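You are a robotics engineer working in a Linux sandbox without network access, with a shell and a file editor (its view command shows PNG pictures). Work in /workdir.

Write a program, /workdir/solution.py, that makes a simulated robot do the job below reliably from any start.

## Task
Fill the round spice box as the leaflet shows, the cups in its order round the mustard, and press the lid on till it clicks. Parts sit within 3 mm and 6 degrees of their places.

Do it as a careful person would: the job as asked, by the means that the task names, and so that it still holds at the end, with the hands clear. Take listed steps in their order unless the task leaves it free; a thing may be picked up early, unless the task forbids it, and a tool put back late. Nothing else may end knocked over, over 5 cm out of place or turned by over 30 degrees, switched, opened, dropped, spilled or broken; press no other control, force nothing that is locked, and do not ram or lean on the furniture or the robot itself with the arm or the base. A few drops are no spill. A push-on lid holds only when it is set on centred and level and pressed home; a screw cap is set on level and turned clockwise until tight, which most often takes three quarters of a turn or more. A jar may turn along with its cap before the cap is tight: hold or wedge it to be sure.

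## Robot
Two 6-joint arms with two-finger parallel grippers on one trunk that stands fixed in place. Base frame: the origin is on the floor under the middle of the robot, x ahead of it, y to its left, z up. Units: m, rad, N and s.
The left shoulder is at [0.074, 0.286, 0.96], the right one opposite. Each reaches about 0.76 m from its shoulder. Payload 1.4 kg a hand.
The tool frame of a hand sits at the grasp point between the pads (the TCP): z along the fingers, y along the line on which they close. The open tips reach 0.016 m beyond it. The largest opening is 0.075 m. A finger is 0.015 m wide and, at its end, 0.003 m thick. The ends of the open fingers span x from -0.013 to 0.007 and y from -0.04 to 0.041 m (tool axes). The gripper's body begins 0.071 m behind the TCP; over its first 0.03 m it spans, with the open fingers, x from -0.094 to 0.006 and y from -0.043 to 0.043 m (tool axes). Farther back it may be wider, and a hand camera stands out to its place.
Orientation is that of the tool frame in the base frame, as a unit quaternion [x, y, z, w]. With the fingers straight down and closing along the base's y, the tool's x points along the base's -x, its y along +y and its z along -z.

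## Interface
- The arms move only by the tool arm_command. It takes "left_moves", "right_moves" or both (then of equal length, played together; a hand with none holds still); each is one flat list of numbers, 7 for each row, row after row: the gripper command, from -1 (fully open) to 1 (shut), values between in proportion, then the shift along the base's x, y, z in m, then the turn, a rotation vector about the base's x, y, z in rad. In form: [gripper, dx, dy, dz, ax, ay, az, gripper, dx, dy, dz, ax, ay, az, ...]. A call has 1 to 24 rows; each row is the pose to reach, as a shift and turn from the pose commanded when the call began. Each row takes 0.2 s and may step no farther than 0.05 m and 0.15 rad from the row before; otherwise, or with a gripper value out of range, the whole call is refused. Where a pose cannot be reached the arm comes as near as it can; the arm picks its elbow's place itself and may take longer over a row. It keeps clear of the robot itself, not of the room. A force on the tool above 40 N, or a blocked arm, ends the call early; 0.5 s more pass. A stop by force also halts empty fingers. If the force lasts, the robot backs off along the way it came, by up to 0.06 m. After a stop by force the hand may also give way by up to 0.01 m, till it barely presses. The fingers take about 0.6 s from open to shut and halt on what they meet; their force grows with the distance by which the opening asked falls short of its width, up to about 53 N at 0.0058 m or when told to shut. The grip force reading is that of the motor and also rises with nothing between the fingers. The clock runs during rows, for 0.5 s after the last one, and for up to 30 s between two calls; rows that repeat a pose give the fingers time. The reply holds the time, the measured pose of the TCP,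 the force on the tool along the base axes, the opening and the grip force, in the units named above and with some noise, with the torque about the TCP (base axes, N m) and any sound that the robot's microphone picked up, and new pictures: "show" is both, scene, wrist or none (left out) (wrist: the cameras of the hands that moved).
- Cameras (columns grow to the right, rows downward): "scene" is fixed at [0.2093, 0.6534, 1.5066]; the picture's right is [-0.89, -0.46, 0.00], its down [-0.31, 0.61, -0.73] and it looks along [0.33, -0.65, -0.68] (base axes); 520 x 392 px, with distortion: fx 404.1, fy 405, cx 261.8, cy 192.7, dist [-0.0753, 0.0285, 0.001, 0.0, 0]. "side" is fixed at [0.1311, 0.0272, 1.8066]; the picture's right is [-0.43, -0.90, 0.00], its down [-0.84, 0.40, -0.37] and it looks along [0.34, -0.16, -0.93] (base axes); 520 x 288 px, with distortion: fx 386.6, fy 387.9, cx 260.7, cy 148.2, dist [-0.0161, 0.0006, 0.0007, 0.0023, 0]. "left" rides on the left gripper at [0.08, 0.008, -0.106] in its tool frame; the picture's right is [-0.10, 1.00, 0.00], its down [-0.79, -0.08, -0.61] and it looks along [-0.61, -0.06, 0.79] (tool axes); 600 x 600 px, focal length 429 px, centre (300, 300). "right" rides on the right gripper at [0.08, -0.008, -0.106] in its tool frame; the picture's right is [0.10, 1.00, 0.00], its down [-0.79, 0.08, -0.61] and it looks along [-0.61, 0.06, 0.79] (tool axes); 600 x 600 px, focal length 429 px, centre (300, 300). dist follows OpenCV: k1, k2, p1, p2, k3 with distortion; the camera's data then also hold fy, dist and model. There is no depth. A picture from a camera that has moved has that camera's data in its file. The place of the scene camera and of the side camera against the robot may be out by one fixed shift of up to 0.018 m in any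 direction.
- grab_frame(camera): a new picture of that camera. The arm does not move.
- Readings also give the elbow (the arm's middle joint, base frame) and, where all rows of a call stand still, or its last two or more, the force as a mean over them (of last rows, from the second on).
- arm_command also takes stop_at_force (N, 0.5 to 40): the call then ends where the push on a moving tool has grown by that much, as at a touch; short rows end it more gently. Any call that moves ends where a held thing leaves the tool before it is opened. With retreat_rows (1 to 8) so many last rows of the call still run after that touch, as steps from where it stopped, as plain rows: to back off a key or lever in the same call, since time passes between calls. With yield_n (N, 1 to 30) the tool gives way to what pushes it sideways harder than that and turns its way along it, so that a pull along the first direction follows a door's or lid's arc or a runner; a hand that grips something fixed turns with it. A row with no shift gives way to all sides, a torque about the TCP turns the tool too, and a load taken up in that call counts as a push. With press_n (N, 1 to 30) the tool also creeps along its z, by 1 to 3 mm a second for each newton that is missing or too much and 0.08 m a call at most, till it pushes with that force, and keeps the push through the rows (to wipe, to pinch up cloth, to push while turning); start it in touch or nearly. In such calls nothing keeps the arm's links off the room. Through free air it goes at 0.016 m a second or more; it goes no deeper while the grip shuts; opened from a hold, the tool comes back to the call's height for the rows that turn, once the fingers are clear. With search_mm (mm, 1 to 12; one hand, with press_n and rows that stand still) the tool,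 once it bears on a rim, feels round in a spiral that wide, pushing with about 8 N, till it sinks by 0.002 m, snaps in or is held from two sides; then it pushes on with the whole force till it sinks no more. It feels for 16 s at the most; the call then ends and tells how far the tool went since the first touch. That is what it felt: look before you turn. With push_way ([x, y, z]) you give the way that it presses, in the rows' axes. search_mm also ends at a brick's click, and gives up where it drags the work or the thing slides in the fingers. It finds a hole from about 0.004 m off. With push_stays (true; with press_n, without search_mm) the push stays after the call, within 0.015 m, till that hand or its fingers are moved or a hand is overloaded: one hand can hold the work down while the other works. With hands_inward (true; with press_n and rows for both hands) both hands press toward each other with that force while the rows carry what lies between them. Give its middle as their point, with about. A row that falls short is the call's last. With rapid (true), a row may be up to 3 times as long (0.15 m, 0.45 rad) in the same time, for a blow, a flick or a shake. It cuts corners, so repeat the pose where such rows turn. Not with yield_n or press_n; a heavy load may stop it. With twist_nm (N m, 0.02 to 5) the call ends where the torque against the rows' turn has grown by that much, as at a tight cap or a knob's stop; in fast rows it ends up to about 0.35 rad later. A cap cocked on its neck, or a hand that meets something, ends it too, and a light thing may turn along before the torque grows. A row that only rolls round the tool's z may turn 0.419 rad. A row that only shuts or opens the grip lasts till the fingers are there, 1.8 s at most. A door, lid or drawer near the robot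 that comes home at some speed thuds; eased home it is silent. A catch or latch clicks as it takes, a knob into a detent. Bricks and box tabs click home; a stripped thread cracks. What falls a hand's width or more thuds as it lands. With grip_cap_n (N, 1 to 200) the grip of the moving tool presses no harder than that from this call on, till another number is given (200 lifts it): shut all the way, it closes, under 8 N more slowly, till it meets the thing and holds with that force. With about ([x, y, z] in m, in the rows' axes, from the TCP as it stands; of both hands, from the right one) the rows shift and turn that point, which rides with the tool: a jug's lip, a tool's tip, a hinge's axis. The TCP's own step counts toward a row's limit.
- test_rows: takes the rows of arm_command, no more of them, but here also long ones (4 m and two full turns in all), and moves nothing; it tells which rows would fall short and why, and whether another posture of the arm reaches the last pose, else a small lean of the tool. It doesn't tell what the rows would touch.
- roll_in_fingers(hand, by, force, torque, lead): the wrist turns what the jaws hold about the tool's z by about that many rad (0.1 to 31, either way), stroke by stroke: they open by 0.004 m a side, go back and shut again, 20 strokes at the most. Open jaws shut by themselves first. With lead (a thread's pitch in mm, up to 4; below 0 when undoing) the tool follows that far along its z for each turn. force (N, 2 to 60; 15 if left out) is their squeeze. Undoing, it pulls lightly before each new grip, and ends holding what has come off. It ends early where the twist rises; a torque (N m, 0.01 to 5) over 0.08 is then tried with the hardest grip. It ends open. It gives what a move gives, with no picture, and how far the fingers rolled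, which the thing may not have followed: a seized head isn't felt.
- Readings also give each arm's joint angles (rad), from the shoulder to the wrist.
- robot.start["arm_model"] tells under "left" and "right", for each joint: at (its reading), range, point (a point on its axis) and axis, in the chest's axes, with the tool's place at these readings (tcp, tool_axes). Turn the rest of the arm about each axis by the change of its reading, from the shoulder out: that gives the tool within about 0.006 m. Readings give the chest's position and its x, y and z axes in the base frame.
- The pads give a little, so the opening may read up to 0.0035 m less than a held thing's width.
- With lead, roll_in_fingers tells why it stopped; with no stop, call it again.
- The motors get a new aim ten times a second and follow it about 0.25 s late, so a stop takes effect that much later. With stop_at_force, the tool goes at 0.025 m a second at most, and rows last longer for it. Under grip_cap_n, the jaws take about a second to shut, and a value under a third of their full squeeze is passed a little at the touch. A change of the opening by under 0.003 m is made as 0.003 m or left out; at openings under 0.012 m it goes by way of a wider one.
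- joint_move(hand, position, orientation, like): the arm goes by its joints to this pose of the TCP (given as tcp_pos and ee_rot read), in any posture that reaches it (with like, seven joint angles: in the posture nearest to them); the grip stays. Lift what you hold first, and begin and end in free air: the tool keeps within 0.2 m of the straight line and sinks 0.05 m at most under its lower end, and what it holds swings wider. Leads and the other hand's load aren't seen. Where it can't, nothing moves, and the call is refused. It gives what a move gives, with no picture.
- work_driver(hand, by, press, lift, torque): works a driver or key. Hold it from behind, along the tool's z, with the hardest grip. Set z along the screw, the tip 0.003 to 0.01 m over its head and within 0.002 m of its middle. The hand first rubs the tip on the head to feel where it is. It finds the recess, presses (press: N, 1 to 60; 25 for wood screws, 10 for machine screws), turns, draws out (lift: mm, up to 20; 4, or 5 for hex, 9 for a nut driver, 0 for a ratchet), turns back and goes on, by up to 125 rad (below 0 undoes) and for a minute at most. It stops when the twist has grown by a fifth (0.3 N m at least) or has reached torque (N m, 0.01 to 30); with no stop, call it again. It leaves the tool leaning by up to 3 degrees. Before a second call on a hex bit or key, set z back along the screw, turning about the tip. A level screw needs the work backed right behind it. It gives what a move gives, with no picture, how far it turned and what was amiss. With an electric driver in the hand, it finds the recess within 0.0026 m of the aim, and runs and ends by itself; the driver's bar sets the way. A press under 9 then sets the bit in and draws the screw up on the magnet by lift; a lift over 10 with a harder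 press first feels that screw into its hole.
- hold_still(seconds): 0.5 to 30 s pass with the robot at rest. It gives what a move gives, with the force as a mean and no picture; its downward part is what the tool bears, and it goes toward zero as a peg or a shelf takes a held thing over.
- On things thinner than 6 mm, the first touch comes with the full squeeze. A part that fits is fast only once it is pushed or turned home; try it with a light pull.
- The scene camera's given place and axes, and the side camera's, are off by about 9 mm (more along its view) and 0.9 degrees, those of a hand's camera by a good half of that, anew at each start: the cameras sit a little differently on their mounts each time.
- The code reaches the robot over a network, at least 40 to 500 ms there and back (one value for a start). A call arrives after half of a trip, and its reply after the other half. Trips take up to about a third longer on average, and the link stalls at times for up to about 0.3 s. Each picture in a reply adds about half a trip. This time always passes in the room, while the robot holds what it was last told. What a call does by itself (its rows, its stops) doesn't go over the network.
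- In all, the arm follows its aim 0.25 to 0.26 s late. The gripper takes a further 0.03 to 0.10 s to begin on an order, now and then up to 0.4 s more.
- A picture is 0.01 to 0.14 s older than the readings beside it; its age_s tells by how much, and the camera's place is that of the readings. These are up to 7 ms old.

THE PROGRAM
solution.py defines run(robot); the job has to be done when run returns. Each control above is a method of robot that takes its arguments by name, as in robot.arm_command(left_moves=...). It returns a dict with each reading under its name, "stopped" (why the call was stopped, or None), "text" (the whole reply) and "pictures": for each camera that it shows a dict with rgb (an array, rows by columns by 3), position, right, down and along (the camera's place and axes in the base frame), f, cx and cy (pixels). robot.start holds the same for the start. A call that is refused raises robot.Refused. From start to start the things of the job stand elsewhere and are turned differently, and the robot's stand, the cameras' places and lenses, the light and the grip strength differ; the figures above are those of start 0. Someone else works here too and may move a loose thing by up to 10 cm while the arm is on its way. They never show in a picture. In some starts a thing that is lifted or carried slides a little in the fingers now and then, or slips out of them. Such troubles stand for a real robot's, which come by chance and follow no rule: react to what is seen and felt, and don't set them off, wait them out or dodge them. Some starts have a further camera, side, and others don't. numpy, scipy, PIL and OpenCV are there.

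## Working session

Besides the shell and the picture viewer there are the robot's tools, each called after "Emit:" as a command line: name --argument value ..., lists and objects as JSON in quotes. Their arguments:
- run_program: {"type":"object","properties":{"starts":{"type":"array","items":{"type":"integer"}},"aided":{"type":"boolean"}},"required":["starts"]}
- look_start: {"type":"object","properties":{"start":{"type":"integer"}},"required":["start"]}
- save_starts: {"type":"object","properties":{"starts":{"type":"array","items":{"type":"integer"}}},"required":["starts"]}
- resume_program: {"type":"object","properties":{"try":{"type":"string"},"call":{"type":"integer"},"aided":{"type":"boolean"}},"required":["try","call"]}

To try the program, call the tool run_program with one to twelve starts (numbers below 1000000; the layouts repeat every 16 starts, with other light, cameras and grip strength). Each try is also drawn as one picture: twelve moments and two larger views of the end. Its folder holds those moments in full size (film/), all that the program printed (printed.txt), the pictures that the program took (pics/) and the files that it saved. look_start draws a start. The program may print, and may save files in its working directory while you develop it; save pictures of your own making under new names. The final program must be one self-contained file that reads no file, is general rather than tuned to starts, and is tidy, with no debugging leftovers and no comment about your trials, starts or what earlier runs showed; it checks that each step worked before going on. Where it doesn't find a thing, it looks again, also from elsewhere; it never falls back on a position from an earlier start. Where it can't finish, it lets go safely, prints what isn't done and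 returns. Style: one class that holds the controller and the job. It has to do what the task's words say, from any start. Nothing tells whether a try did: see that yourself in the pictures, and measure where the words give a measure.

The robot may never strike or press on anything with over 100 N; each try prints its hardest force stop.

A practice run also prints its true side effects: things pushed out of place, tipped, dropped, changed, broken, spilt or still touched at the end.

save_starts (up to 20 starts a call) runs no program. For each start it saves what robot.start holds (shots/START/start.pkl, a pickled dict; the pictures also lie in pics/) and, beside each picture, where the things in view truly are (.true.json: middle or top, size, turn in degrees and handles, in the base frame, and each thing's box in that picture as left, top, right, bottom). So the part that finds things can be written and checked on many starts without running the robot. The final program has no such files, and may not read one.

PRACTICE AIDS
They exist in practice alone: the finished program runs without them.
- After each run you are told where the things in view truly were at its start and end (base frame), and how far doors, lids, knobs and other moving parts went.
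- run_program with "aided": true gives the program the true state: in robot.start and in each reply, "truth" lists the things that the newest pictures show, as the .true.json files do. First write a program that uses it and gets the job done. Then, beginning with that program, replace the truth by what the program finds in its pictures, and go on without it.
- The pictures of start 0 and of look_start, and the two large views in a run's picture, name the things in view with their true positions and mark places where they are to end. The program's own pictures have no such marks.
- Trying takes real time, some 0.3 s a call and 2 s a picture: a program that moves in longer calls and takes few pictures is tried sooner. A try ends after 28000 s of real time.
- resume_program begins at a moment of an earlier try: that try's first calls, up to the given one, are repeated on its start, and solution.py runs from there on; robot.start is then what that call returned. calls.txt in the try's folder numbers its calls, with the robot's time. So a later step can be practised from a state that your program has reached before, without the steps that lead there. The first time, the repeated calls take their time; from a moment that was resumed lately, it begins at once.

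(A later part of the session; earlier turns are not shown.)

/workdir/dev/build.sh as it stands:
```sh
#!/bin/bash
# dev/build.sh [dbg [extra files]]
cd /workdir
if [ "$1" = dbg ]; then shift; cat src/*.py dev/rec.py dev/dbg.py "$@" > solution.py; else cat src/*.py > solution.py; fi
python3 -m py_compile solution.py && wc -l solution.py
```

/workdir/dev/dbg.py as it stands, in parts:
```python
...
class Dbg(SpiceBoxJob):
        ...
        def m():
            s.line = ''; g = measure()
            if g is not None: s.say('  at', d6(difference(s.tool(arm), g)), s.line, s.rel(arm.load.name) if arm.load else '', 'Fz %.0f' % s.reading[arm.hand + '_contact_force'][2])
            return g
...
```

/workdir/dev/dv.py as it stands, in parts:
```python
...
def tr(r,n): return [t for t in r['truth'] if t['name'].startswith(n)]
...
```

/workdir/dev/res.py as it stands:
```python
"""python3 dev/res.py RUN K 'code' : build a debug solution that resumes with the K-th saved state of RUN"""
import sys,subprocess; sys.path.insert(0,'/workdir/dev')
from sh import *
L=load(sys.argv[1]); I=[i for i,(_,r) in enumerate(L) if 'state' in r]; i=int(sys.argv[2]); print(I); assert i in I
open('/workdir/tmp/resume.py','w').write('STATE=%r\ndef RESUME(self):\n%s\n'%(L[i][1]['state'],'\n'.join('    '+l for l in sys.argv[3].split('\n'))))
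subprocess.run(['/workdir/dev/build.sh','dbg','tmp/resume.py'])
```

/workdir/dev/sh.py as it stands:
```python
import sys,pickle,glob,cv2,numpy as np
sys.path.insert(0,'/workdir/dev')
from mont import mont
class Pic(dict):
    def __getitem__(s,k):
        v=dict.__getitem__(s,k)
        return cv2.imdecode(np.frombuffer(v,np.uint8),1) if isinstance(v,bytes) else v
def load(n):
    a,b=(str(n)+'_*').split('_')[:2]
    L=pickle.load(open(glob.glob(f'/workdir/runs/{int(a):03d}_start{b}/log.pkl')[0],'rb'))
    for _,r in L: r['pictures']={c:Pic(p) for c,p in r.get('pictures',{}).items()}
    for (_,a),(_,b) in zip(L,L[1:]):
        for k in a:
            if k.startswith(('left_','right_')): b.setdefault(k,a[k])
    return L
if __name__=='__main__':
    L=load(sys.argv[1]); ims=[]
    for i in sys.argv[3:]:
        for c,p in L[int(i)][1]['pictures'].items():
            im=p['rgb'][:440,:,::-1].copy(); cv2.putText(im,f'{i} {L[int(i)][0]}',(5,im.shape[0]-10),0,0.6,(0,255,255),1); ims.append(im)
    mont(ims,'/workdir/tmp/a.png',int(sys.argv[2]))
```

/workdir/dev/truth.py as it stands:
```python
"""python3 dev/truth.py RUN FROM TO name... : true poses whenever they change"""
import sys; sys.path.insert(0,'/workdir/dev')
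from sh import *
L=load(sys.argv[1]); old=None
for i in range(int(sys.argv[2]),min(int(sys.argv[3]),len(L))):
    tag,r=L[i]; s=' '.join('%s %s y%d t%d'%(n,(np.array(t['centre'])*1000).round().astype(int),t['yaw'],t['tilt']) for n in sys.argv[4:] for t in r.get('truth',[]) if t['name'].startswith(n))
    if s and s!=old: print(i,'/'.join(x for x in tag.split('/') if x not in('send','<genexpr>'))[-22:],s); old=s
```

View /workdir/tmp/a.png

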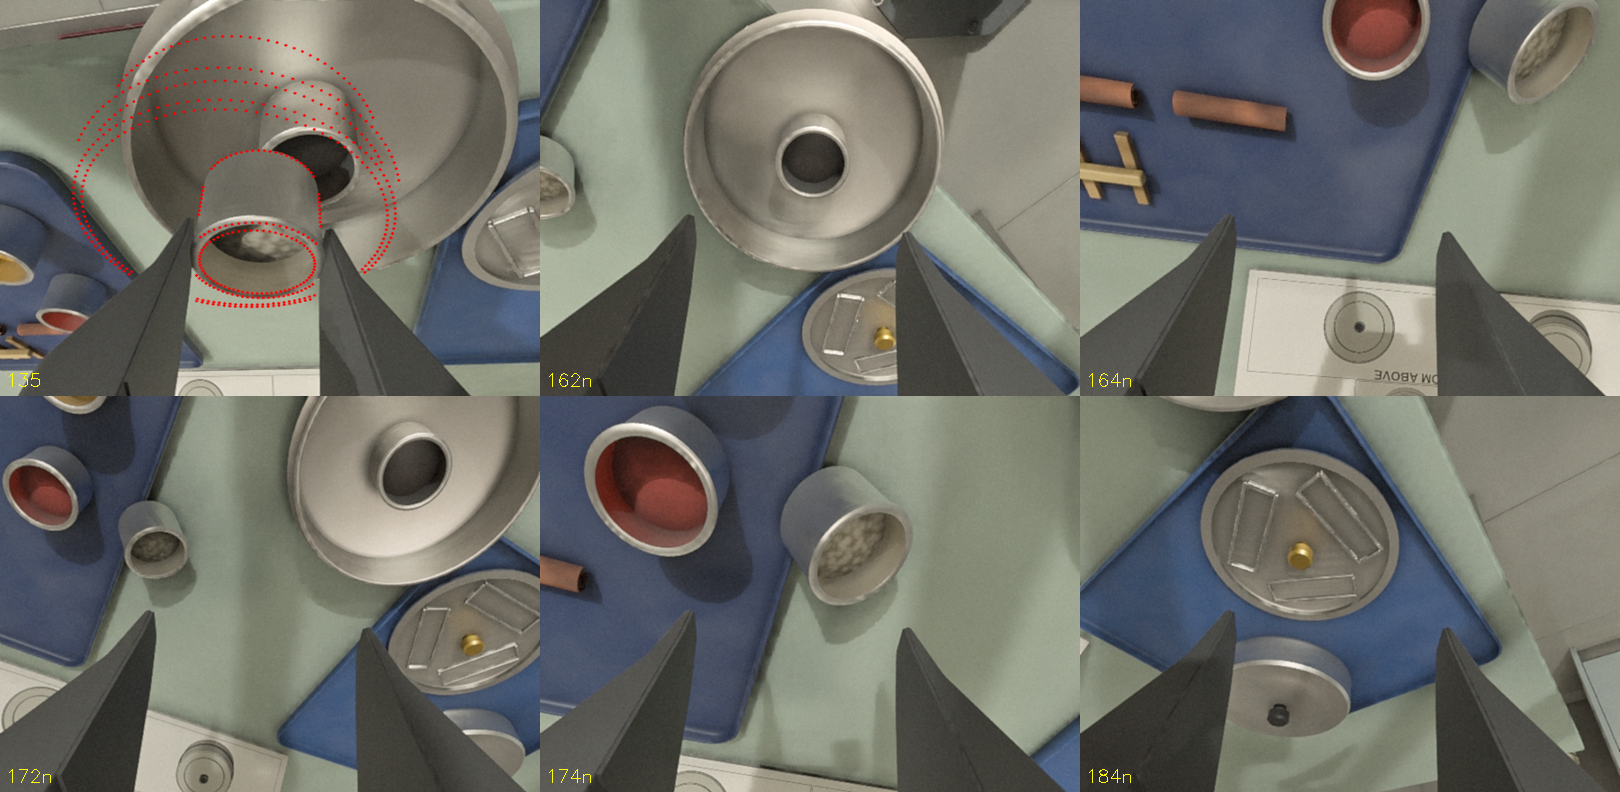

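```bash
cd /workdir
cat > tmp/t.py <<'E'
exec(open('/workdir/dev/dv.py').read())
L=load('29_216')
old={}
for i in range(55,165):
    r=L[i][1]
    for t in r.get('truth',[]):
        c=np.array(t['centre'])*1000; n=t['name']
        if 'cinn' in n: continue
        if n in old and norm(c-old[n])>0.9 and not n.startswith(('urad','mustard')): print(i,n,old[n],c)
        old[n]=c
for i in (131,132,133,134,158,159,160):
    r=L[i][1]; print(i,r['time'],r['right_tcp_pos'],r['right_joint angles'],r['right_contact_force'],r['right_opening'])
print({n:c for n,c in old.items()})
E
python3 tmp/t.py 2>&1 | cut -c1-1200; sed -n 130,136p runs/029_start216/calls.txt | cut -c1-1500; cat dev/rec.py
```

```text
62 round spice box [548. -99. 764.] [456. -95. 764.]
63 round spice box [456. -95. 764.] [393. -93. 764.]
71 round spice box [393. -93. 764.] [385. -92. 764.]
133 round spice box [385. -92. 764.] [352. -57. 764.]
133 inner plate [441. 109. 755.] [438. 117. 755.]
133 spice box lid [585. 252. 773.] [585. 257. 773.]
133 blue tray [516. 183. 747.] [515. 189. 747.]
131 284.8 [0.5778, -0.2655, 0.7775] [0.073, 1.119, 0.0, 0.908, 0.873, 1.611, 0.061] [-1.4, 0.5, 0.1] 0.0472
132 286.6 [0.5756, -0.2657, 0.8278] [0.073, 1.094, 0.0, 0.754, 1.07, 1.611, 0.061] [3.0, 0.4, -0.2] 0.0472
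133 291.2 [0.3428, -0.0908, 0.8383] [0.688, 0.442, 0.0, 1.847, 0.757, 1.876, 0.866] [0.3, -0.4, -0.6] 0.0472
134 292.6 [0.3399, -0.0889, 0.8356] [0.688, 0.442, 0.0, 1.859, 0.747, 1.855, 0.874] [-0.5, -0.6, 0.1] 0.0472
158 336.7 [0.5794, -0.2627, 0.7767] [0.082, 1.023, 0.0, 1.108, 0.682, 1.62, 0.063] [-0.4, -0.5, -0.3] 0.0472
159 338.6 [0.579, -0.2622, 0.8323] [0.082, 0.963, 0.0, 0.991, 0.867, 1.616, 0.07] [8.5, 0.5, -1.6] 0.0472
160 341.0 [0.458, -0.1703, 0.8358] [0.356, 0.564, 0.0, 1.679, 0.621, 1.791, 0.454] [-3.7, -1.3, -0.3] 0.03
{'round spice box': array([352., -57., 764.]), 'mustard cup': array([351., -58., 762.]), 'turmeric cup': array([ 409., -267.,  762.]), 'chilli powder cup': array([ 494., -266.,  762.]), 'urad dal cup': array([ 492., -190.,  766.]), 'cumin cup': array([ 410., -467.,  762.]), 'fennel cup': array([ 495., -466.,  762.]), 'chana dal cup': array([ 410., -367.,  762.]), 'inner plate': array([438., 117., 755.]), 'little spice spoon': array([ 625., -441.,  754.]), 'spice box lid': array([585., 257., 773.]), 'blue tray': array([515., 189., 747.]), 'navy tray': array([ 520., -366.,  747.]), 'spice box leaflet': array([ 819., -126.,  873.]), 'dishcloth': array([ 556., -697.,  759.])}
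130 281.8 s arm_command
131 284.8 s arm_command
132 286.6 s arm_command
133 291.2 s arm_command
134 292.6 s arm_command
135 292.7 s grab_frame
136 294.0 s arm_command


import pickle, time, traceback
class Recorder:
    def __init__(s, robot):
        for h in ('left','right'):
            if h not in robot.start['pictures']: robot.start['pictures'][h]=robot.grab_frame(camera=h)['pictures'][h]
        s._r=robot; s.start=robot.start; s.Refused=robot.Refused; s.log=[]; s.tag=''; s.T={}; s.extra=None; s._rec('start',{},robot.start)
    def _rec(s,name,kw,r):
        d=dict(r); d['call']=(name,kw); d['extra']=s.extra
        d['pictures']={c:{**p,'rgb':cv2.imencode('.png',np.asarray(p['rgb']),[cv2.IMWRITE_PNG_COMPRESSION,1])[1].tobytes()} for c,p in r.get('pictures',{}).items()}
        tag=s.tag or '/'.join(f.name for f in traceback.extract_stack()[-9:-3] if f.name not in('run','main','<module>','f'))
        s.log.append((tag,d))
        st=[t for t in r.get('truth',[]) if t['name']=='cinnamon stick']
        for t in r.get('truth',[]): s.T[t['name']]=t
        if len(st)==2: s.T['s0'],s.T['s1']=st
    def c(s,n): return np.array([t for k,t in s.T.items() if k.startswith(n)][0]['centre'])
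    def __getattr__(s,name):
        def f(**kw):
            r=getattr(s._r,name)(**kw); s._rec(name,kw,r); return r
        return f
    def save(s): pickle.dump(s.log,open('log.pkl','wb'))
```

```bash
cd /workdir; python3 dev/res.py 29_216 116 'arm=self.right; n="urad dal"
self.find(arm,n); self.count_try(n); self.pick(arm,n)
self.rise(arm)
A=self.lifted(arm,self.tool(arm)); B=self.lifted(arm,self.place_of(n)@inv(arm.load.held))
c=lambda k: self.robot.c(k)*1000
up=lambda p,h: shift(h*Z)@p
self.move(arm,up(A,.02),pace=.012)
for p in path(arm,up(A,.02),up(B,.02),.05):
    self.move(arm,p,pace=.025,rest=0); z0=c("urad"); r0=self.tool(arm)[2,3]-p[2,3]; self.send(arm,[arm.command]*5); self.say("static",z0,c("urad"),"read-goal %.1f %.1f"%(1000*r0,1000*(self.tool(arm)[2,3]-p[2,3])))
for pace in (.012,.018,.025):
    for h in (.012,.009,.006,.003,0,-.003):
        if not self.holds(arm): return
        self.move(arm,up(B,.03),up(A,.03),pace=.03,rest=3); self.move(arm,up(A,h-.02),pace=.012); self.move(arm,up(A,h),pace=.012); b=c("round"); z=c("urad")[2]
        self.move(arm,up(B,h),pace=pace,rest=3); self.say("pass",pace,h,z,c("urad")[2],c("round")-b)
        if norm(c("round")-b)>1.5: break' 2>&1 | cut -c1-200
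```

```text
1333 solution.py
[57, 88, 116, 145, 162]
```

Emit:
resume_program --try "029_start216" --call 116 --aided true

```text
start 216: the program ran to its end; ended at 420 s after 77 calls; force stops 0; side effects: none; picture: runs/030_start216/film.png
truly, at the start (base frame, m): round spice box middle [0.548, -0.099, 0.764], turned -86.0 degrees; mustard cup middle [0.495, -0.366, 0.762], turned -90.0 degrees; turmeric cup middle [0.409, -0.267, 0.762], turned -90.0 degrees; chilli powder cup middle [0.494, -0.266, 0.762], turned -90.0 degrees; urad dal cup middle [0.579, -0.266, 0.762], turned -90.0 degrees; cumin cup middle [0.41, -0.467, 0.762], turned -90.0 degrees; fennel cup middle [0.495, -0.466, 0.762], turned -90.0 degrees; chana dal cup middle [0.41, -0.367, 0.762], turned -90.0 degrees; inner plate middle [0.441, 0.109, 0.755], turned -86.0 degrees; cinnamon stick middle [0.565, -0.341, 0.751], turned -90.0 degrees; cinnamon stick middle [0.565, -0.431, 0.751], turned -90.0 degrees; little spice spoon middle [0.625, -0.441, 0.754], turned -90.0 degrees; spice box lid middle [0.585, 0.252, 0.773], turned -86.0 degrees; blue tray middle [0.516, 0.183, 0.747], turned -86.0 degrees; navy tray middle [0.52, -0.366, 0.747], turned -90.0 degrees; dishcloth middle [0.556, -0.697, 0.759], its own corners [[0.514, -0.674, 0.741], [0.511, -0.753, 0.747], [0.653, -0.744, 0.742], [0.7, -0.622, 0.741]], 27% lying open
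truly, at the end (base frame, m): round spice box middle [0.333, -0.045, 0.764], turned -120.0 degrees; mustard cup middle [0.332, -0.047, 0.762], turned -78.0 degrees; turmeric cup middle [0.409, -0.267, 0.762], turned -90.0 degrees; chilli powder cup middle [0.494, -0.266, 0.762], turned -90.0 degrees; urad dal cup middle [0.581, -0.264, 0.762], turned -87.0 degrees; cumin cup middle [0.41, -0.467, 0.762], turned -90.0 degrees; fennel cup middle [0.495, -0.466, 0.762], turned -90.0 degrees; chana dal cup middle [0.41, -0.367, 0.762], turned -90.0 degrees; inner plate middle [0.444, 0.124, 0.755], turned -89.0 degrees; cinnamon stick middle [0.565, -0.341, 0.751], turned -90.0 degrees; cinnamon stick middle [0.565, -0.431, 0.751], turned -90.0 degrees; little spice spoon middle [0.625, -0.441, 0.754], turned -90.0 degrees; spice box lid middle [0.595, 0.26, 0.773], turned -89.0 degrees; blue tray middle [0.523, 0.194, 0.747], turned -89.0 degrees; navy tray middle [0.52, -0.366, 0.747], turned -90.0 degrees
```

```bash
cd /workdir; grep -E 'static|pass|!!' runs/030_start216/dbg.txt | cut -c1-160
```

```text
19 static [ 515. -242.  817.] [ 545. -238.  847.] read-goal 2.5 7.6
21 static [ 509. -211.  836.] [ 510. -211.  836.] read-goal -4.9 -4.5
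23 static [ 478. -185.  840.] [ 478. -184.  840.] read-goal -1.1 -1.4
25 static [ 442. -156.  839.] [ 442. -156.  839.] read-goal -1.6 -1.8
27 static [ 409. -129.  841.] [ 408. -129.  841.] read-goal -0.2 -0.1
29 static [ 372. -103.  841.] [ 372. -103.  841.] read-goal -0.2 -0.5
31 static [341. -77. 840.] [341. -77. 840.] read-goal -0.1 -0.4
36 pass 0.012 0.012 830.0 834.0 [0. 0. 0.]
41 pass 0.012 0.009 823.0 831.0 [0. 0. 0.]
46 pass 0.012 0.006 821.0 828.0 [0. 0. 0.]
51 pass 0.012 0.003 824.0 825.0 [0. 0. 0.]
56 pass 0.012 0 815.0 824.0 [0. 0. 0.]
61 pass 0.012 -0.003 809.0 820.0 [0. 0. 0.]
65 pass 0.018 0.012 825.0 836.0 [-1.  2.  0.]
69 pass 0.025 0.012 825.0 826.0 [-51.  45.   0.]
```

```bash
cd /workdir; cat > tmp/t.py <<'E'
exec(open('/workdir/dev/dv.py').read())
L=load('30_216')
for i in list(range(15,22))+list(range(62,72)):
    r=L[i][1]; m=np.reshape(r['call'][1].get('right_moves',[0]*7),(-1,7)); print(i,r['time'],len(m),m[-1,1:4]*1000,r['right_tcp_pos'],r['right_joint angles'],r['right_contact_force'],[t['centre'] for t in tr(r,'urad')])
print(np.reshape(L[18][1]['call'][1]['right_moves'],(-1,7))*1000); print(L[18][1]['text'])
print(np.reshape(L[69][1]['call'][1]['right_moves'],(-1,7))*1000)
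E
python3 tmp/t.py 2>&1 | cut -c1-220
```

```text
15 281.7 4 [0. 0. 0.] [0.5793, -0.265, 0.7777] [0.075, 1.124, 0.0, 0.897, 0.874, 1.611, 0.059] [0.4, 0.5, 0.1] [[0.579, -0.266, 0.762]]
16 283.5 6 [ 1.59  0.21 59.79] [0.5777, -0.2657, 0.8308] [0.073, 1.096, 0.0, 0.738, 1.079, 1.611, 0.058] [2.3, 0.6, -0.2] [[0.574, -0.266, 0.813]]
17 284.7 3 [-2.19 -0.07 17.46] [0.5781, -0.2653, 0.853] [0.075, 1.115, 0.0, 0.613, 1.189, 1.611, 0.059] [7.4, 1.2, 0.8] [[0.574, -0.266, 0.835]]
18 285.7 2 [-34.    25.68   4.14] [0.5457, -0.2388, 0.8587] [0.136, 0.876, 0.0, 1.042, 0.979, 1.642, 0.147] [6.2, 0.1, 0.5] [[0.515, -0.242, 0.817]]
19 287.3 5 [0. 0. 0.] [0.5432, -0.2391, 0.8637] [0.136, 0.853, 0.0, 1.063, 0.976, 1.641, 0.145] [-7.9, -1.3, -1.7] [[0.545, -0.238, 0.847]]
20 288.2 2 [-34.99  25.45  -0.59] [0.5073, -0.2129, 0.8525] [0.206, 0.759, 0.0, 1.269, 0.906, 1.67, 0.239] [0.6, -0.4, -0.8] [[0.509, -0.211, 0.836]]
21 289.8 5 [0. 0. 0.] [0.5073, -0.213, 0.8529] [0.206, 0.759, 0.0, 1.269, 0.906, 1.672, 0.243] [0.7, -0.6, -1.1] [[0.51, -0.211, 0.836]]
62 386.3 16 [ 238.05 -178.92   27.11] [0.5691, -0.2682, 0.8463] [0.07, 1.14, 0.0, 0.592, 1.234, 1.611, 0.056] [10.2, 1.0, 0.2] [[0.599, -0.266, 0.869]]
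63 387.7 4 [ -0.37   3.07 -37.69] [0.5734, -0.2653, 0.8291] [0.077, 1.072, 0.0, 0.794, 1.051, 1.613, 0.059] [-3.2, -0.7, 0.4] [[0.569, -0.267, 0.811]]
64 388.9 3 [ 0.02 -2.44 20.24] [0.5783, -0.2657, 0.8443] [0.075, 1.119, 0.0, 0.641, 1.161, 1.613, 0.059] [6.7, 1.3, 0.4] [[0.572, -0.267, 0.825]]
65 393.7 21 [-238.44  178.15    4.49] [0.341, -0.0855, 0.8545] [0.689, 0.403, 0.0, 1.831, 0.791, 1.848, 0.866] [0.7, 0.3, -0.6] [[0.34, -0.072, 0.836]]
66 397.3 15 [ 238.01 -179.44   12.25] [0.5695, -0.2682, 0.8476] [0.073, 1.127, 0.0, 0.611, 1.222, 1.62, 0.066] [10.5, 0.2, 0.3] [[0.598, -0.266, 0.867]]
67 398.6 4 [ -0.47   2.9  -37.69] [0.5765, -0.2652, 0.8307] [0.075, 1.091, 0.0, 0.749, 1.075, 1.611, 0.058] [-2.1, -0.8, -1.0] [[0.573, -0.266, 0.813]]
68 399.8 3 [ 0.93 -2.44 20.32] [0.5794, -0.2658, 0.8439] [0.072, 1.127, 0.0, 0.623, 1.168, 1.609, 0.063] [6.8, 0.8, 0.6] [[0.573, -0.266, 0.825]]
69 403.7 16 [-238.51  178.42    4.45] [0.3323, -0.1002, 0.8477] [0.686, 0.396, 0.0, 1.874, 0.798, 1.874, 0.859] [-0.6, -1.7, -1.1] [[0.33, -0.09, 0.826]]
70 405.9 1 [0 0 0] [0.334, -0.0987, 0.8489] [0.686, 0.396, 0.0, 1.869, 0.796, 1.873, 0.859] [-1.1, -2.4, -1.6] [[0.333, -0.087, 0.829]]
71 410.5 20 [ 240.9  -176.17  -16.66] [0.5782, -0.2644, 0.8319] [0.073, 1.096, 0.0, 0.735, 1.08, 1.604, 0.061] [7.0, 1.0, 0.2] [[0.576, -0.264, 0.814]]
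[[1000.    -17.15   12.86    2.     -9.59   -4.    -18.35]
 [1000.    -34.     25.68    4.14  -14.66   -7.52  -33.79]]
time: 285.7
left_tcp_pos: [0.3606, 0.3002, 0.9463]
left_ee_rot: [-0.002, 1.0, 0.002, -0.002]
left_contact_force: [0.3, 0.0, 0.9]
left_wrist_torque: [0.02, -0.04, 0.0]
left_opening: 0.0752
left_gripper_force: 0.1
left_joint angles: [0.002, 0.288, 0.0, 1.63, 1.229, 1.574, 0.003]
left_elbow: [0.1551, 0.2999, 1.213]
right_tcp_pos: [0.5457, -0.2388, 0.8587]
right_ee_rot: [0.009, 0.992, -0.017, 0.126]
right_contact_force: [6.2, 0.1, 0.5]
right_wrist_torque: [-0.02, 0.04, 0.04]
right_opening: 0.0472
right_gripper_force: 17.6
right_joint angles: [0.136, 0.876, 0.0, 1.042, 0.979, 1.642, 0.147]
right_elbow: [0.281, -0.2698, 1.129]
right joints allow a turn about the tool's z of: [1.92, -2.269]
chest position: [0.0, -0.0001, 0.96]
chest axes: [[1.0, 0.0, 0.0], [0.0, 1.0, 0.0], [0.0, 0.0, 1.0]]
[[1000.    -19.45   15.38   -0.08   -8.83   -2.9   -16.71]
 [1000.    -38.41   29.38    0.02  -13.74   -5.36  -32.98]
 [1000.    -57.17   43.29    0.21  -18.84   -7.97  -49.19]
 [1000.    -75.78   57.14    0.46  -24.11  -10.79  -65.36]
 [1000.    -94.26   70.91    0.75  -29.55  -13.88  -81.47]
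 [1000.   -112.62   84.61    1.08  -35.15  -17.3   -97.53]
 [1000.   -130.85   98.24    1.45  -40.88  -21.07 -113.53]
 [1000.   -148.97  111.81    1.85  -46.71  -25.26 -129.46]
 [1000.   -166.95  125.33    2.29  -52.61  -29.89 -145.33]
 [1000.   -184.8   138.81    2.77  -58.5   -35.   -161.15]
 [1000.   -203.56  151.62    3.27  -67.38  -36.62 -176.71]
 [1000.   -221.1   165.01    3.84  -73.34  -42.95 -192.39]
 [1000.   -238.51  178.42    4.45  -79.09  -49.79 -208.02]
 [1000.   -238.51  178.42    4.45  -79.09  -49.79 -208.02]
 [1000.   -238.51  178.42    4.45  -79.09  -49.79 -208.02]
 [1000.   -238.51  178.42    4.45  -79.09  -49.79 -208.02]]
```

```bash
cd /workdir
python3 dev/res.py 29_216 116 'arm=self.right; n="urad dal"
self.find(arm,n); self.count_try(n); self.pick(arm,n)
self.rise(arm)
A=self.lifted(arm,self.tool(arm)); B=self.lifted(arm,self.place_of(n)@inv(arm.load.held))
c=lambda k: self.robot.c(k)*1000
up=lambda p,h: shift(h*Z)@p
P=[up(A,.02)]+path(arm,up(A,.02),up(B,.02),.05)
for a,b,pace in ((0,1,.025),(0,1,.012),(2,0,.025),(1,2,.025),(1,3,.04)):
    self.move(arm,P[a],pace=.008,rest=6); self.say("static from",a,b,pace,c("urad"),self.reading["right_joint angles"])
    self.move(arm,P[b],pace=pace,rest=0); self.say("static end",self.reading["time"],c("urad"),self.reading["right_joint angles"])
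    for k in range(9):
        r=self.robot.grab_frame(camera="right"); p=r["pictures"]["right"]; self.say("static  ",r.get("time"),p.get("age_s"),c("urad"),mm(p["position"]))' 2>&1 | cut -c1-200
```

```text
1330 solution.py
[57, 88, 116, 145, 162]
```

Emit:
resume_program --try "029_start216" --call 116 --aided true

```text
start 216: the program ran to its end; ended at 328 s after 81 calls; force stops 0; side effects: none; picture: runs/031_start216/film.png
truly, at the start (base frame, m): round spice box middle [0.548, -0.099, 0.764], turned -86.0 degrees; mustard cup middle [0.495, -0.366, 0.762], turned -90.0 degrees; turmeric cup middle [0.409, -0.267, 0.762], turned -90.0 degrees; chilli powder cup middle [0.494, -0.266, 0.762], turned -90.0 degrees; urad dal cup middle [0.579, -0.266, 0.762], turned -90.0 degrees; cumin cup middle [0.41, -0.467, 0.762], turned -90.0 degrees; fennel cup middle [0.495, -0.466, 0.762], turned -90.0 degrees; chana dal cup middle [0.41, -0.367, 0.762], turned -90.0 degrees; inner plate middle [0.441, 0.109, 0.755], turned -86.0 degrees; cinnamon stick middle [0.565, -0.341, 0.751], turned -90.0 degrees; cinnamon stick middle [0.565, -0.431, 0.751], turned -90.0 degrees; little spice spoon middle [0.625, -0.441, 0.754], turned -90.0 degrees; spice box lid middle [0.585, 0.252, 0.773], turned -86.0 degrees; blue tray middle [0.516, 0.183, 0.747], turned -86.0 degrees; navy tray middle [0.52, -0.366, 0.747], turned -90.0 degrees; dishcloth middle [0.556, -0.697, 0.759], its own corners [[0.514, -0.674, 0.741], [0.511, -0.753, 0.747], [0.653, -0.744, 0.742], [0.7, -0.622, 0.741]], 27% lying open
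truly, at the end (base frame, m): round spice box middle [0.385, -0.092, 0.764], turned -85.0 degrees; mustard cup middle [0.385, -0.093, 0.762], turned -43.0 degrees; turmeric cup middle [0.409, -0.267, 0.762], turned -90.0 degrees; chilli powder cup middle [0.494, -0.266, 0.762], turned -90.0 degrees; urad dal cup middle [0.581, -0.266, 0.762], turned -90.0 degrees; cumin cup middle [0.41, -0.467, 0.762], turned -90.0 degrees; fennel cup middle [0.495, -0.466, 0.762], turned -90.0 degrees; chana dal cup middle [0.41, -0.367, 0.762], turned -90.0 degrees; inner plate middle [0.441, 0.109, 0.755], turned -86.0 degrees; cinnamon stick middle [0.565, -0.341, 0.751], turned -90.0 degrees; cinnamon stick middle [0.565, -0.431, 0.751], turned -90.0 degrees; little spice spoon middle [0.625, -0.441, 0.754], turned -90.0 degrees; spice box lid middle [0.585, 0.252, 0.773], turned -86.0 degrees; blue tray middle [0.516, 0.183, 0.747], turned -86.0 degrees; navy tray middle [0.52, -0.366, 0.747], turned -90.0 degrees
```

```bash
cd /workdir; grep -E 'static|pass|!!' runs/031_start216/dbg.txt | cut -c1-160; sed -n 134,146p runs/031_start216/calls.txt
```

```text
19 static from 0 1 0.025 [ 573. -267.  831.] [0.073, 1.114, 0.0, 0.627, 1.178, 1.609, 0.059]
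20 static end 288.4 [ 515. -245.  817.] [0.134, 0.871, 0.0, 1.051, 0.981, 1.642, 0.145]
21 static   None 0.037 [ 515. -245.  817.] [440.6 -243.5 942.5]
22 static   None 0.03 [ 513. -245.  817.] [439.5 -243.2 944.9]
23 static   None 0.034 [ 511. -245.  817.] [437.8 -243.2 944.3]
24 static   None 0.051 [ 515. -244.  820.] [437.1 -243.6 944.8]
25 static   None 0.035 [ 520. -244.  825.] [437.2 -243.6 945.4]
26 static   None 0.038 [ 525. -243.  829.] [436.9 -243.6 945.4]
27 static   None 0.055 [ 529. -242.  833.] [436.7 -243.6 945.4]
28 static   None 0.049 [ 534. -242.  838.] [436.7 -243.6 945.5]
29 static   None 0.052 [ 540. -241.  843.] [436.6 -243.6 945.4]
30 static from 0 1 0.012 [ 568. -267.  828.] [0.073, 1.124, 0.0, 0.611, 1.208, 1.616, 0.063]
31 static end 294.3 [ 513. -243.  811.] [0.136, 0.88, 0.0, 1.03, 0.993, 1.639, 0.147]
32 static   None 0.054 [ 513. -243.  812.] [441.9 -241.9 941.5]
33 static   None 0.037 [ 512. -243.  812.] [438.9 -242.4 939.9]
34 static   None 0.044 [ 515. -243.  814.] [437.8 -242.7 939.7]
35 static   None 0.038 [ 521. -242.  819.] [438.2 -242.6 940.1]
36 static   None 0.055 [ 526. -241.  823.] [438.3 -242.5 939.7]
37 static   None 0.049 [ 531. -241.  827.] [438.2 -242.5 939.6]
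38 static   None 0.022 [ 535. -240.  831.] [438.2 -242.5 939.6]
39 static   None 0.049 [ 540. -239.  836.] [438.2 -242.5 939.5]
40 static   None 0.043 [ 543. -239.  838.] [439.4 -242.4 941.0]
41 static from 2 0 0.025 [ 511. -213.  836.] [0.202, 0.757, 0.0, 1.269, 0.909, 1.674, 0.237]
42 static end 300.1 [ 599. -265.  861.] [0.072, 1.117, 0.0, 0.611, 1.21, 1.614, 0.066]
43 static   None 0.024 [ 599. -265.  861.] [474.0 -272.8 939.0]
44 static   None 0.051 [ 600. -265.  860.] [474.1 -272.7 935.1]
45 static   None 0.045 [ 597. -265.  861.] [472.0 -273.9 933.8]
46 static   None 0.038 [ 601. -265.  867.] [473.5 -273.7 939.0]
47 static   None 0.055 [ 601. -265.  866.] [476.0 -273.3 940.0]
48 static   None 0.049 [ 597. -265.  861.] [476.0 -273.3 939.7]
49 static   None 0.042 [ 593. -265.  856.] [475.9 -273.3 939.6]
50 static   None 0.03 [ 584. -266.  846.] [475.9 -273.3 939.6]
51 static   None 0.023 [ 579. -266.  841.] [475.9 -273.3 939.7]
52 static from 1 2 0.025 [ 539. -240.  830.] [0.134, 0.89, 0.0, 1.052, 1.0, 1.635, 0.143]
53 static end 305.6 [ 509. -214.  836.] [0.201, 0.747, 0.0, 1.285, 0.906, 1.669, 0.237]
54 static   None 0.037 [ 509. -213.  836.] [404.1 -214.7 939.9]
55 static   None 0.031 [ 509. -213.  836.] [404.1 -214.7 939.8]
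56 static   None 0.048 [ 509. -213.  836.] [404.1 -214.8 939.8]
57 static   None 0.032 [ 509. -213.  836.] [404.1 -214.8 939.8]
58 static   None 0.035 [ 509. -213.  836.] [404.1 -214.7 939.8]
59 static   None 0.052 [ 509. -213.  836.] [404.1 -214.7 939.8]
60 static   None 0.036 [ 509. -213.  836.] [404.1 -214.7 939.8]
61 static   None 0.053 [ 509. -213.  836.] [404.1 -214.7 939.8]
62 static   None 0.046 [ 509. -213.  836.] [404.1 -214.7 939.8]
63 static from 1 3 0.04 [ 544. -239.  841.] [0.133, 0.887, 0.0, 1.021, 1.016, 1.642, 0.148]
64 static end 311.2 [ 474. -185.  837.] [0.281, 0.641, 0.0, 1.461, 0.846, 1.703, 0.342]
65 static   None 0.051 [ 474. -185.  837.] [369.3 -184.5 940.1]
66 static   None 0.044 [ 475. -185.  839.] [369.9 -183.6 941.6]
67 static   None 0.051 [ 476. -185.  840.] [371.1 -183.2 942.5]
68 static   None 0.055 [ 477. -185.  840.] [371.9 -183.7 942.5]
69 static   None 0.038 [ 477. -185.  840.] [371.8 -183.5 942.7]
70 static   None 0.032 [ 477. -185.  840.] [371.8 -183.4 942.8]
71 static   None 0.036 [ 477. -185.  840.] [371.8 -183.4 942.8]
72 static   None 0.053 [ 477. -185.  840.] [371.8 -183.4 942.8]
73 static   None 0.036 [ 477. -185.  840.] [371.8 -183.4 942.8]
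134 283.3 s arm_command
135 285.1 s arm_command
136 287.5 s arm_command
137 288.4 s arm_command
138 288.5 s grab_frame
139 288.7 s grab_frame
140 288.9 s grab_frame
141 289.0 s grab_frame
142 289.1 s grab_frame
143 289.3 s grab_frame
144 289.5 s grab_frame
145 289.6 s grab_frame
146 289.8 s grab_frame
```

```bash
cd /workdir
python3 dev/truth.py 31_216 19 30 urad 2>&1 | cut -c1-100
python3 dev/res.py 29_216 116 'arm=self.right; n="urad dal"
self.find(arm,n); self.count_try(n); self.pick(arm,n)
self.rise(arm)
A=shift(.07*Z)@self.tool(arm)
c=lambda: self.robot.c("urad")*1000-origin(self.tool(arm))*1000
J=lambda: mm(np.array(self.reading["right_joint angles"])[[1,3]],100)
out=unit((origin(A)-arm.points[0])*(1,1,0)); S=np.arange(-.3,0,.0005); E=[readings_for(arm,shift(s*out)@A)[2] for s in S]
at=lambda e: shift(S[np.argmin(abs(np.array(E)-e))]*out)@A
def go(a,b,rate):
    k=max(round(abs(b-a)/rate),1); j0=J(); self.move(arm,*[at(e) for e in np.linspace(a,b,k+1)[1:]],pace=.045,rest=0); d=c(); self.send(arm,[arm.command]*8); self.say("static",a,b,rate,j0,J(),mm(d-c(),1))
self.move(arm,at(.6),pace=.01,rest=9)
for a,b in ((.6,.75),(.75,.9),(.9,1.05),(1.05,1.2),(1.2,1.05),(1.05,.9),(.9,.75),(.75,.6)): go(a,b,.075)
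for rate in (.02,.04,.08,.2): go(.6,1.,rate); go(1.,.6,rate)
go(.6,.8,.1)
for rate in (.04,.1,.2): go(.8,1.2,rate); go(1.2,.8,rate)
go(.8,1.,.1)
for rate in (.05,.15): go(1.,1.6,rate); go(1.6,1.,rate)
go(1.,1.4,.13); go(1.4,2.,.13); go(2.,1.4,.13)' 2>&1 | cut -c1-200
```

```text
19 <lambda>/RESUME/move urad [ 573 -267  831] y-90 t1
20 <lambda>/RESUME/move urad [ 515 -245  817] y-92 t4
22 ain/_run_code/<lambda> urad [ 513 -245  817] y-92 t4
23 ain/_run_code/<lambda> urad [ 511 -245  817] y-92 t5
24 ain/_run_code/<lambda> urad [ 515 -244  820] y-92 t4
25 ain/_run_code/<lambda> urad [ 520 -244  825] y-92 t4
26 ain/_run_code/<lambda> urad [ 525 -243  829] y-92 t3
27 ain/_run_code/<lambda> urad [ 529 -242  833] y-92 t2
28 ain/_run_code/<lambda> urad [ 534 -242  838] y-92 t1
29 ain/_run_code/<lambda> urad [ 540 -241  843] y-92 t0
1336 solution.py
[57, 88, 116, 145, 162]
```

Emit:
resume_program --try "029_start216" --call 116 --aided true

```text
start 216: the program ran to its end; ended at 424 s after 88 calls; force stops 0; side effects: none; picture: runs/032_start216/film.png
truly, at the start (base frame, m): round spice box middle [0.548, -0.099, 0.764], turned -86.0 degrees; mustard cup middle [0.495, -0.366, 0.762], turned -90.0 degrees; turmeric cup middle [0.409, -0.267, 0.762], turned -90.0 degrees; chilli powder cup middle [0.494, -0.266, 0.762], turned -90.0 degrees; urad dal cup middle [0.579, -0.266, 0.762], turned -90.0 degrees; cumin cup middle [0.41, -0.467, 0.762], turned -90.0 degrees; fennel cup middle [0.495, -0.466, 0.762], turned -90.0 degrees; chana dal cup middle [0.41, -0.367, 0.762], turned -90.0 degrees; inner plate middle [0.441, 0.109, 0.755], turned -86.0 degrees; cinnamon stick middle [0.565, -0.341, 0.751], turned -90.0 degrees; cinnamon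 stick middle [0.565, -0.431, 0.751], turned -90.0 degrees; little spice spoon middle [0.625, -0.441, 0.754], turned -90.0 degrees; spice box lid middle [0.585, 0.252, 0.773], turned -86.0 degrees; blue tray middle [0.516, 0.183, 0.747], turned -86.0 degrees; navy tray middle [0.52, -0.366, 0.747], turned -90.0 degrees; dishcloth middle [0.556, -0.697, 0.759], its own corners [[0.514, -0.674, 0.741], [0.511, -0.753, 0.747], [0.653, -0.744, 0.742], [0.7, -0.622, 0.741]], 27% lying open
truly, at the end (base frame, m): round spice box middle [0.385, -0.092, 0.764], turned -85.0 degrees; mustard cup middle [0.385, -0.093, 0.762], turned -43.0 degrees; turmeric cup middle [0.409, -0.267, 0.762], turned -90.0 degrees; chilli powder cup middle [0.494, -0.266, 0.762], turned -90.0 degrees; urad dal cup middle [0.581, -0.265, 0.762], turned -87.0 degrees; cumin cup middle [0.41, -0.467, 0.762], turned -90.0 degrees; fennel cup middle [0.495, -0.466, 0.762], turned -90.0 degrees; chana dal cup middle [0.41, -0.367, 0.762], turned -90.0 degrees; inner plate middle [0.441, 0.109, 0.755], turned -86.0 degrees; cinnamon stick middle [0.565, -0.341, 0.751], turned -90.0 degrees; cinnamon stick middle [0.565, -0.431, 0.751], turned -90.0 degrees; little spice spoon middle [0.625, -0.441, 0.754], turned -90.0 degrees; spice box lid middle [0.585, 0.252, 0.773], turned -86.0 degrees; blue tray middle [0.516, 0.183, 0.747], turned -86.0 degrees; navy tray middle [0.52, -0.366, 0.747], turned -90.0 degrees
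```

```bash
cd /workdir; grep -E 'static|pass|!!' runs/032_start216/dbg.txt | cut -c1-160
```

```text
19 static 0.6 0.75 0.075 [99.7 66.8] [93.7 77.7] [-8.7 0.0 -9.7]
21 static 0.75 0.9 0.075 [93.7 77.7] [87.6 91.8] [-1.0 0.0 -0.9]
23 static 0.9 1.05 0.075 [87.6 91.8] [79.4 103.0] [-0.1 -0.0 -0.3]
25 static 1.05 1.2 0.075 [79.4 103.0] [70.2 119.0] [0.0 -0.3 -0.5]
27 static 1.2 1.05 0.075 [70.2 119.0] [77.7 105.1] [0.2 -1.3 0.4]
29 static 1.05 0.9 0.075 [77.7 105.1] [86.0 90.2] [-0.0 0.1 0.2]
31 static 0.9 0.75 0.075 [86.0 90.2] [95.3 74.5] [5.0 -0.1 5.9]
33 static 0.75 0.6 0.075 [95.3 74.5] [101.9 61.8] [11.8 0.7 11.7]
35 static 0.6 1.0 0.02 [101.9 61.8] [80.6 100.4] [0.0 -0.0 -0.2]
37 static 1.0 0.6 0.02 [80.6 100.4] [100.2 64.4] [-0.0 -0.4 0.3]
39 static 0.6 1.0 0.04 [100.2 64.4] [80.8 102.5] [-1.5 0.0 -0.7]
41 static 1.0 0.6 0.04 [80.8 102.5] [100.0 62.5] [0.6 1.2 0.5]
43 static 0.6 1.0 0.08 [100.0 62.5] [80.8 100.4] [-23.5 -1.6 -22.1]
45 static 1.0 0.6 0.08 [80.8 100.4] [102.3 61.4] [20.0 1.4 24.1]
47 static 0.6 1.0 0.2 [102.3 61.4] [78.0 102.1] [-28.1 -1.7 -25.4]
49 static 1.0 0.6 0.2 [78.0 102.1] [103.1 62.1] [23.0 1.5 23.7]
51 static 0.6 0.8 0.1 [103.1 62.1] [90.8 82.4] [-15.5 0.3 -19.2]
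53 static 0.8 1.2 0.04 [90.8 82.4] [69.6 120.1] [-0.6 -0.2 -0.2]
55 static 1.2 0.8 0.04 [69.6 120.1] [91.3 81.0] [-0.0 -0.0 0.1]
57 static 0.8 1.2 0.1 [91.3 81.0] [70.0 121.5] [-6.7 0.3 -6.6]
59 static 1.2 0.8 0.1 [70.0 121.5] [91.6 79.6] [8.3 1.2 8.5]
61 static 0.8 1.2 0.2 [91.6 79.6] [69.8 120.8] [-16.0 -1.2 -16.4]
63 static 1.2 0.8 0.2 [69.8 120.8] [93.5 76.4] [13.0 1.2 15.2]
65 static 0.8 1.0 0.1 [93.5 76.4] [81.0 102.5] [-7.4 0.3 -9.8]
67 static 1.0 1.6 0.05 [81.0 102.5] [43.1 160.0] [-0.0 0.7 -0.2]
69 static 1.6 1.0 0.05 [43.1 160.0] [80.8 99.7] [0.1 -0.1 0.3]
71 static 1.0 1.6 0.15 [80.8 99.7] [43.8 160.9] [-0.4 0.4 -1.2]
73 static 1.6 1.0 0.15 [43.8 160.9] [79.9 98.8] [1.3 -0.5 3.1]
75 static 1.0 1.4 0.13 [79.9 98.8] [57.2 140.5] [0.0 0.3 -0.2]
77 static 1.4 2.0 0.13 [57.2 140.5] [11.9 200.0] [-0.2 0.4 0.7]
79 static 2.0 1.4 0.13 [11.9 200.0] [56.7 140.7] [-0.9 0.1 0.1]
```

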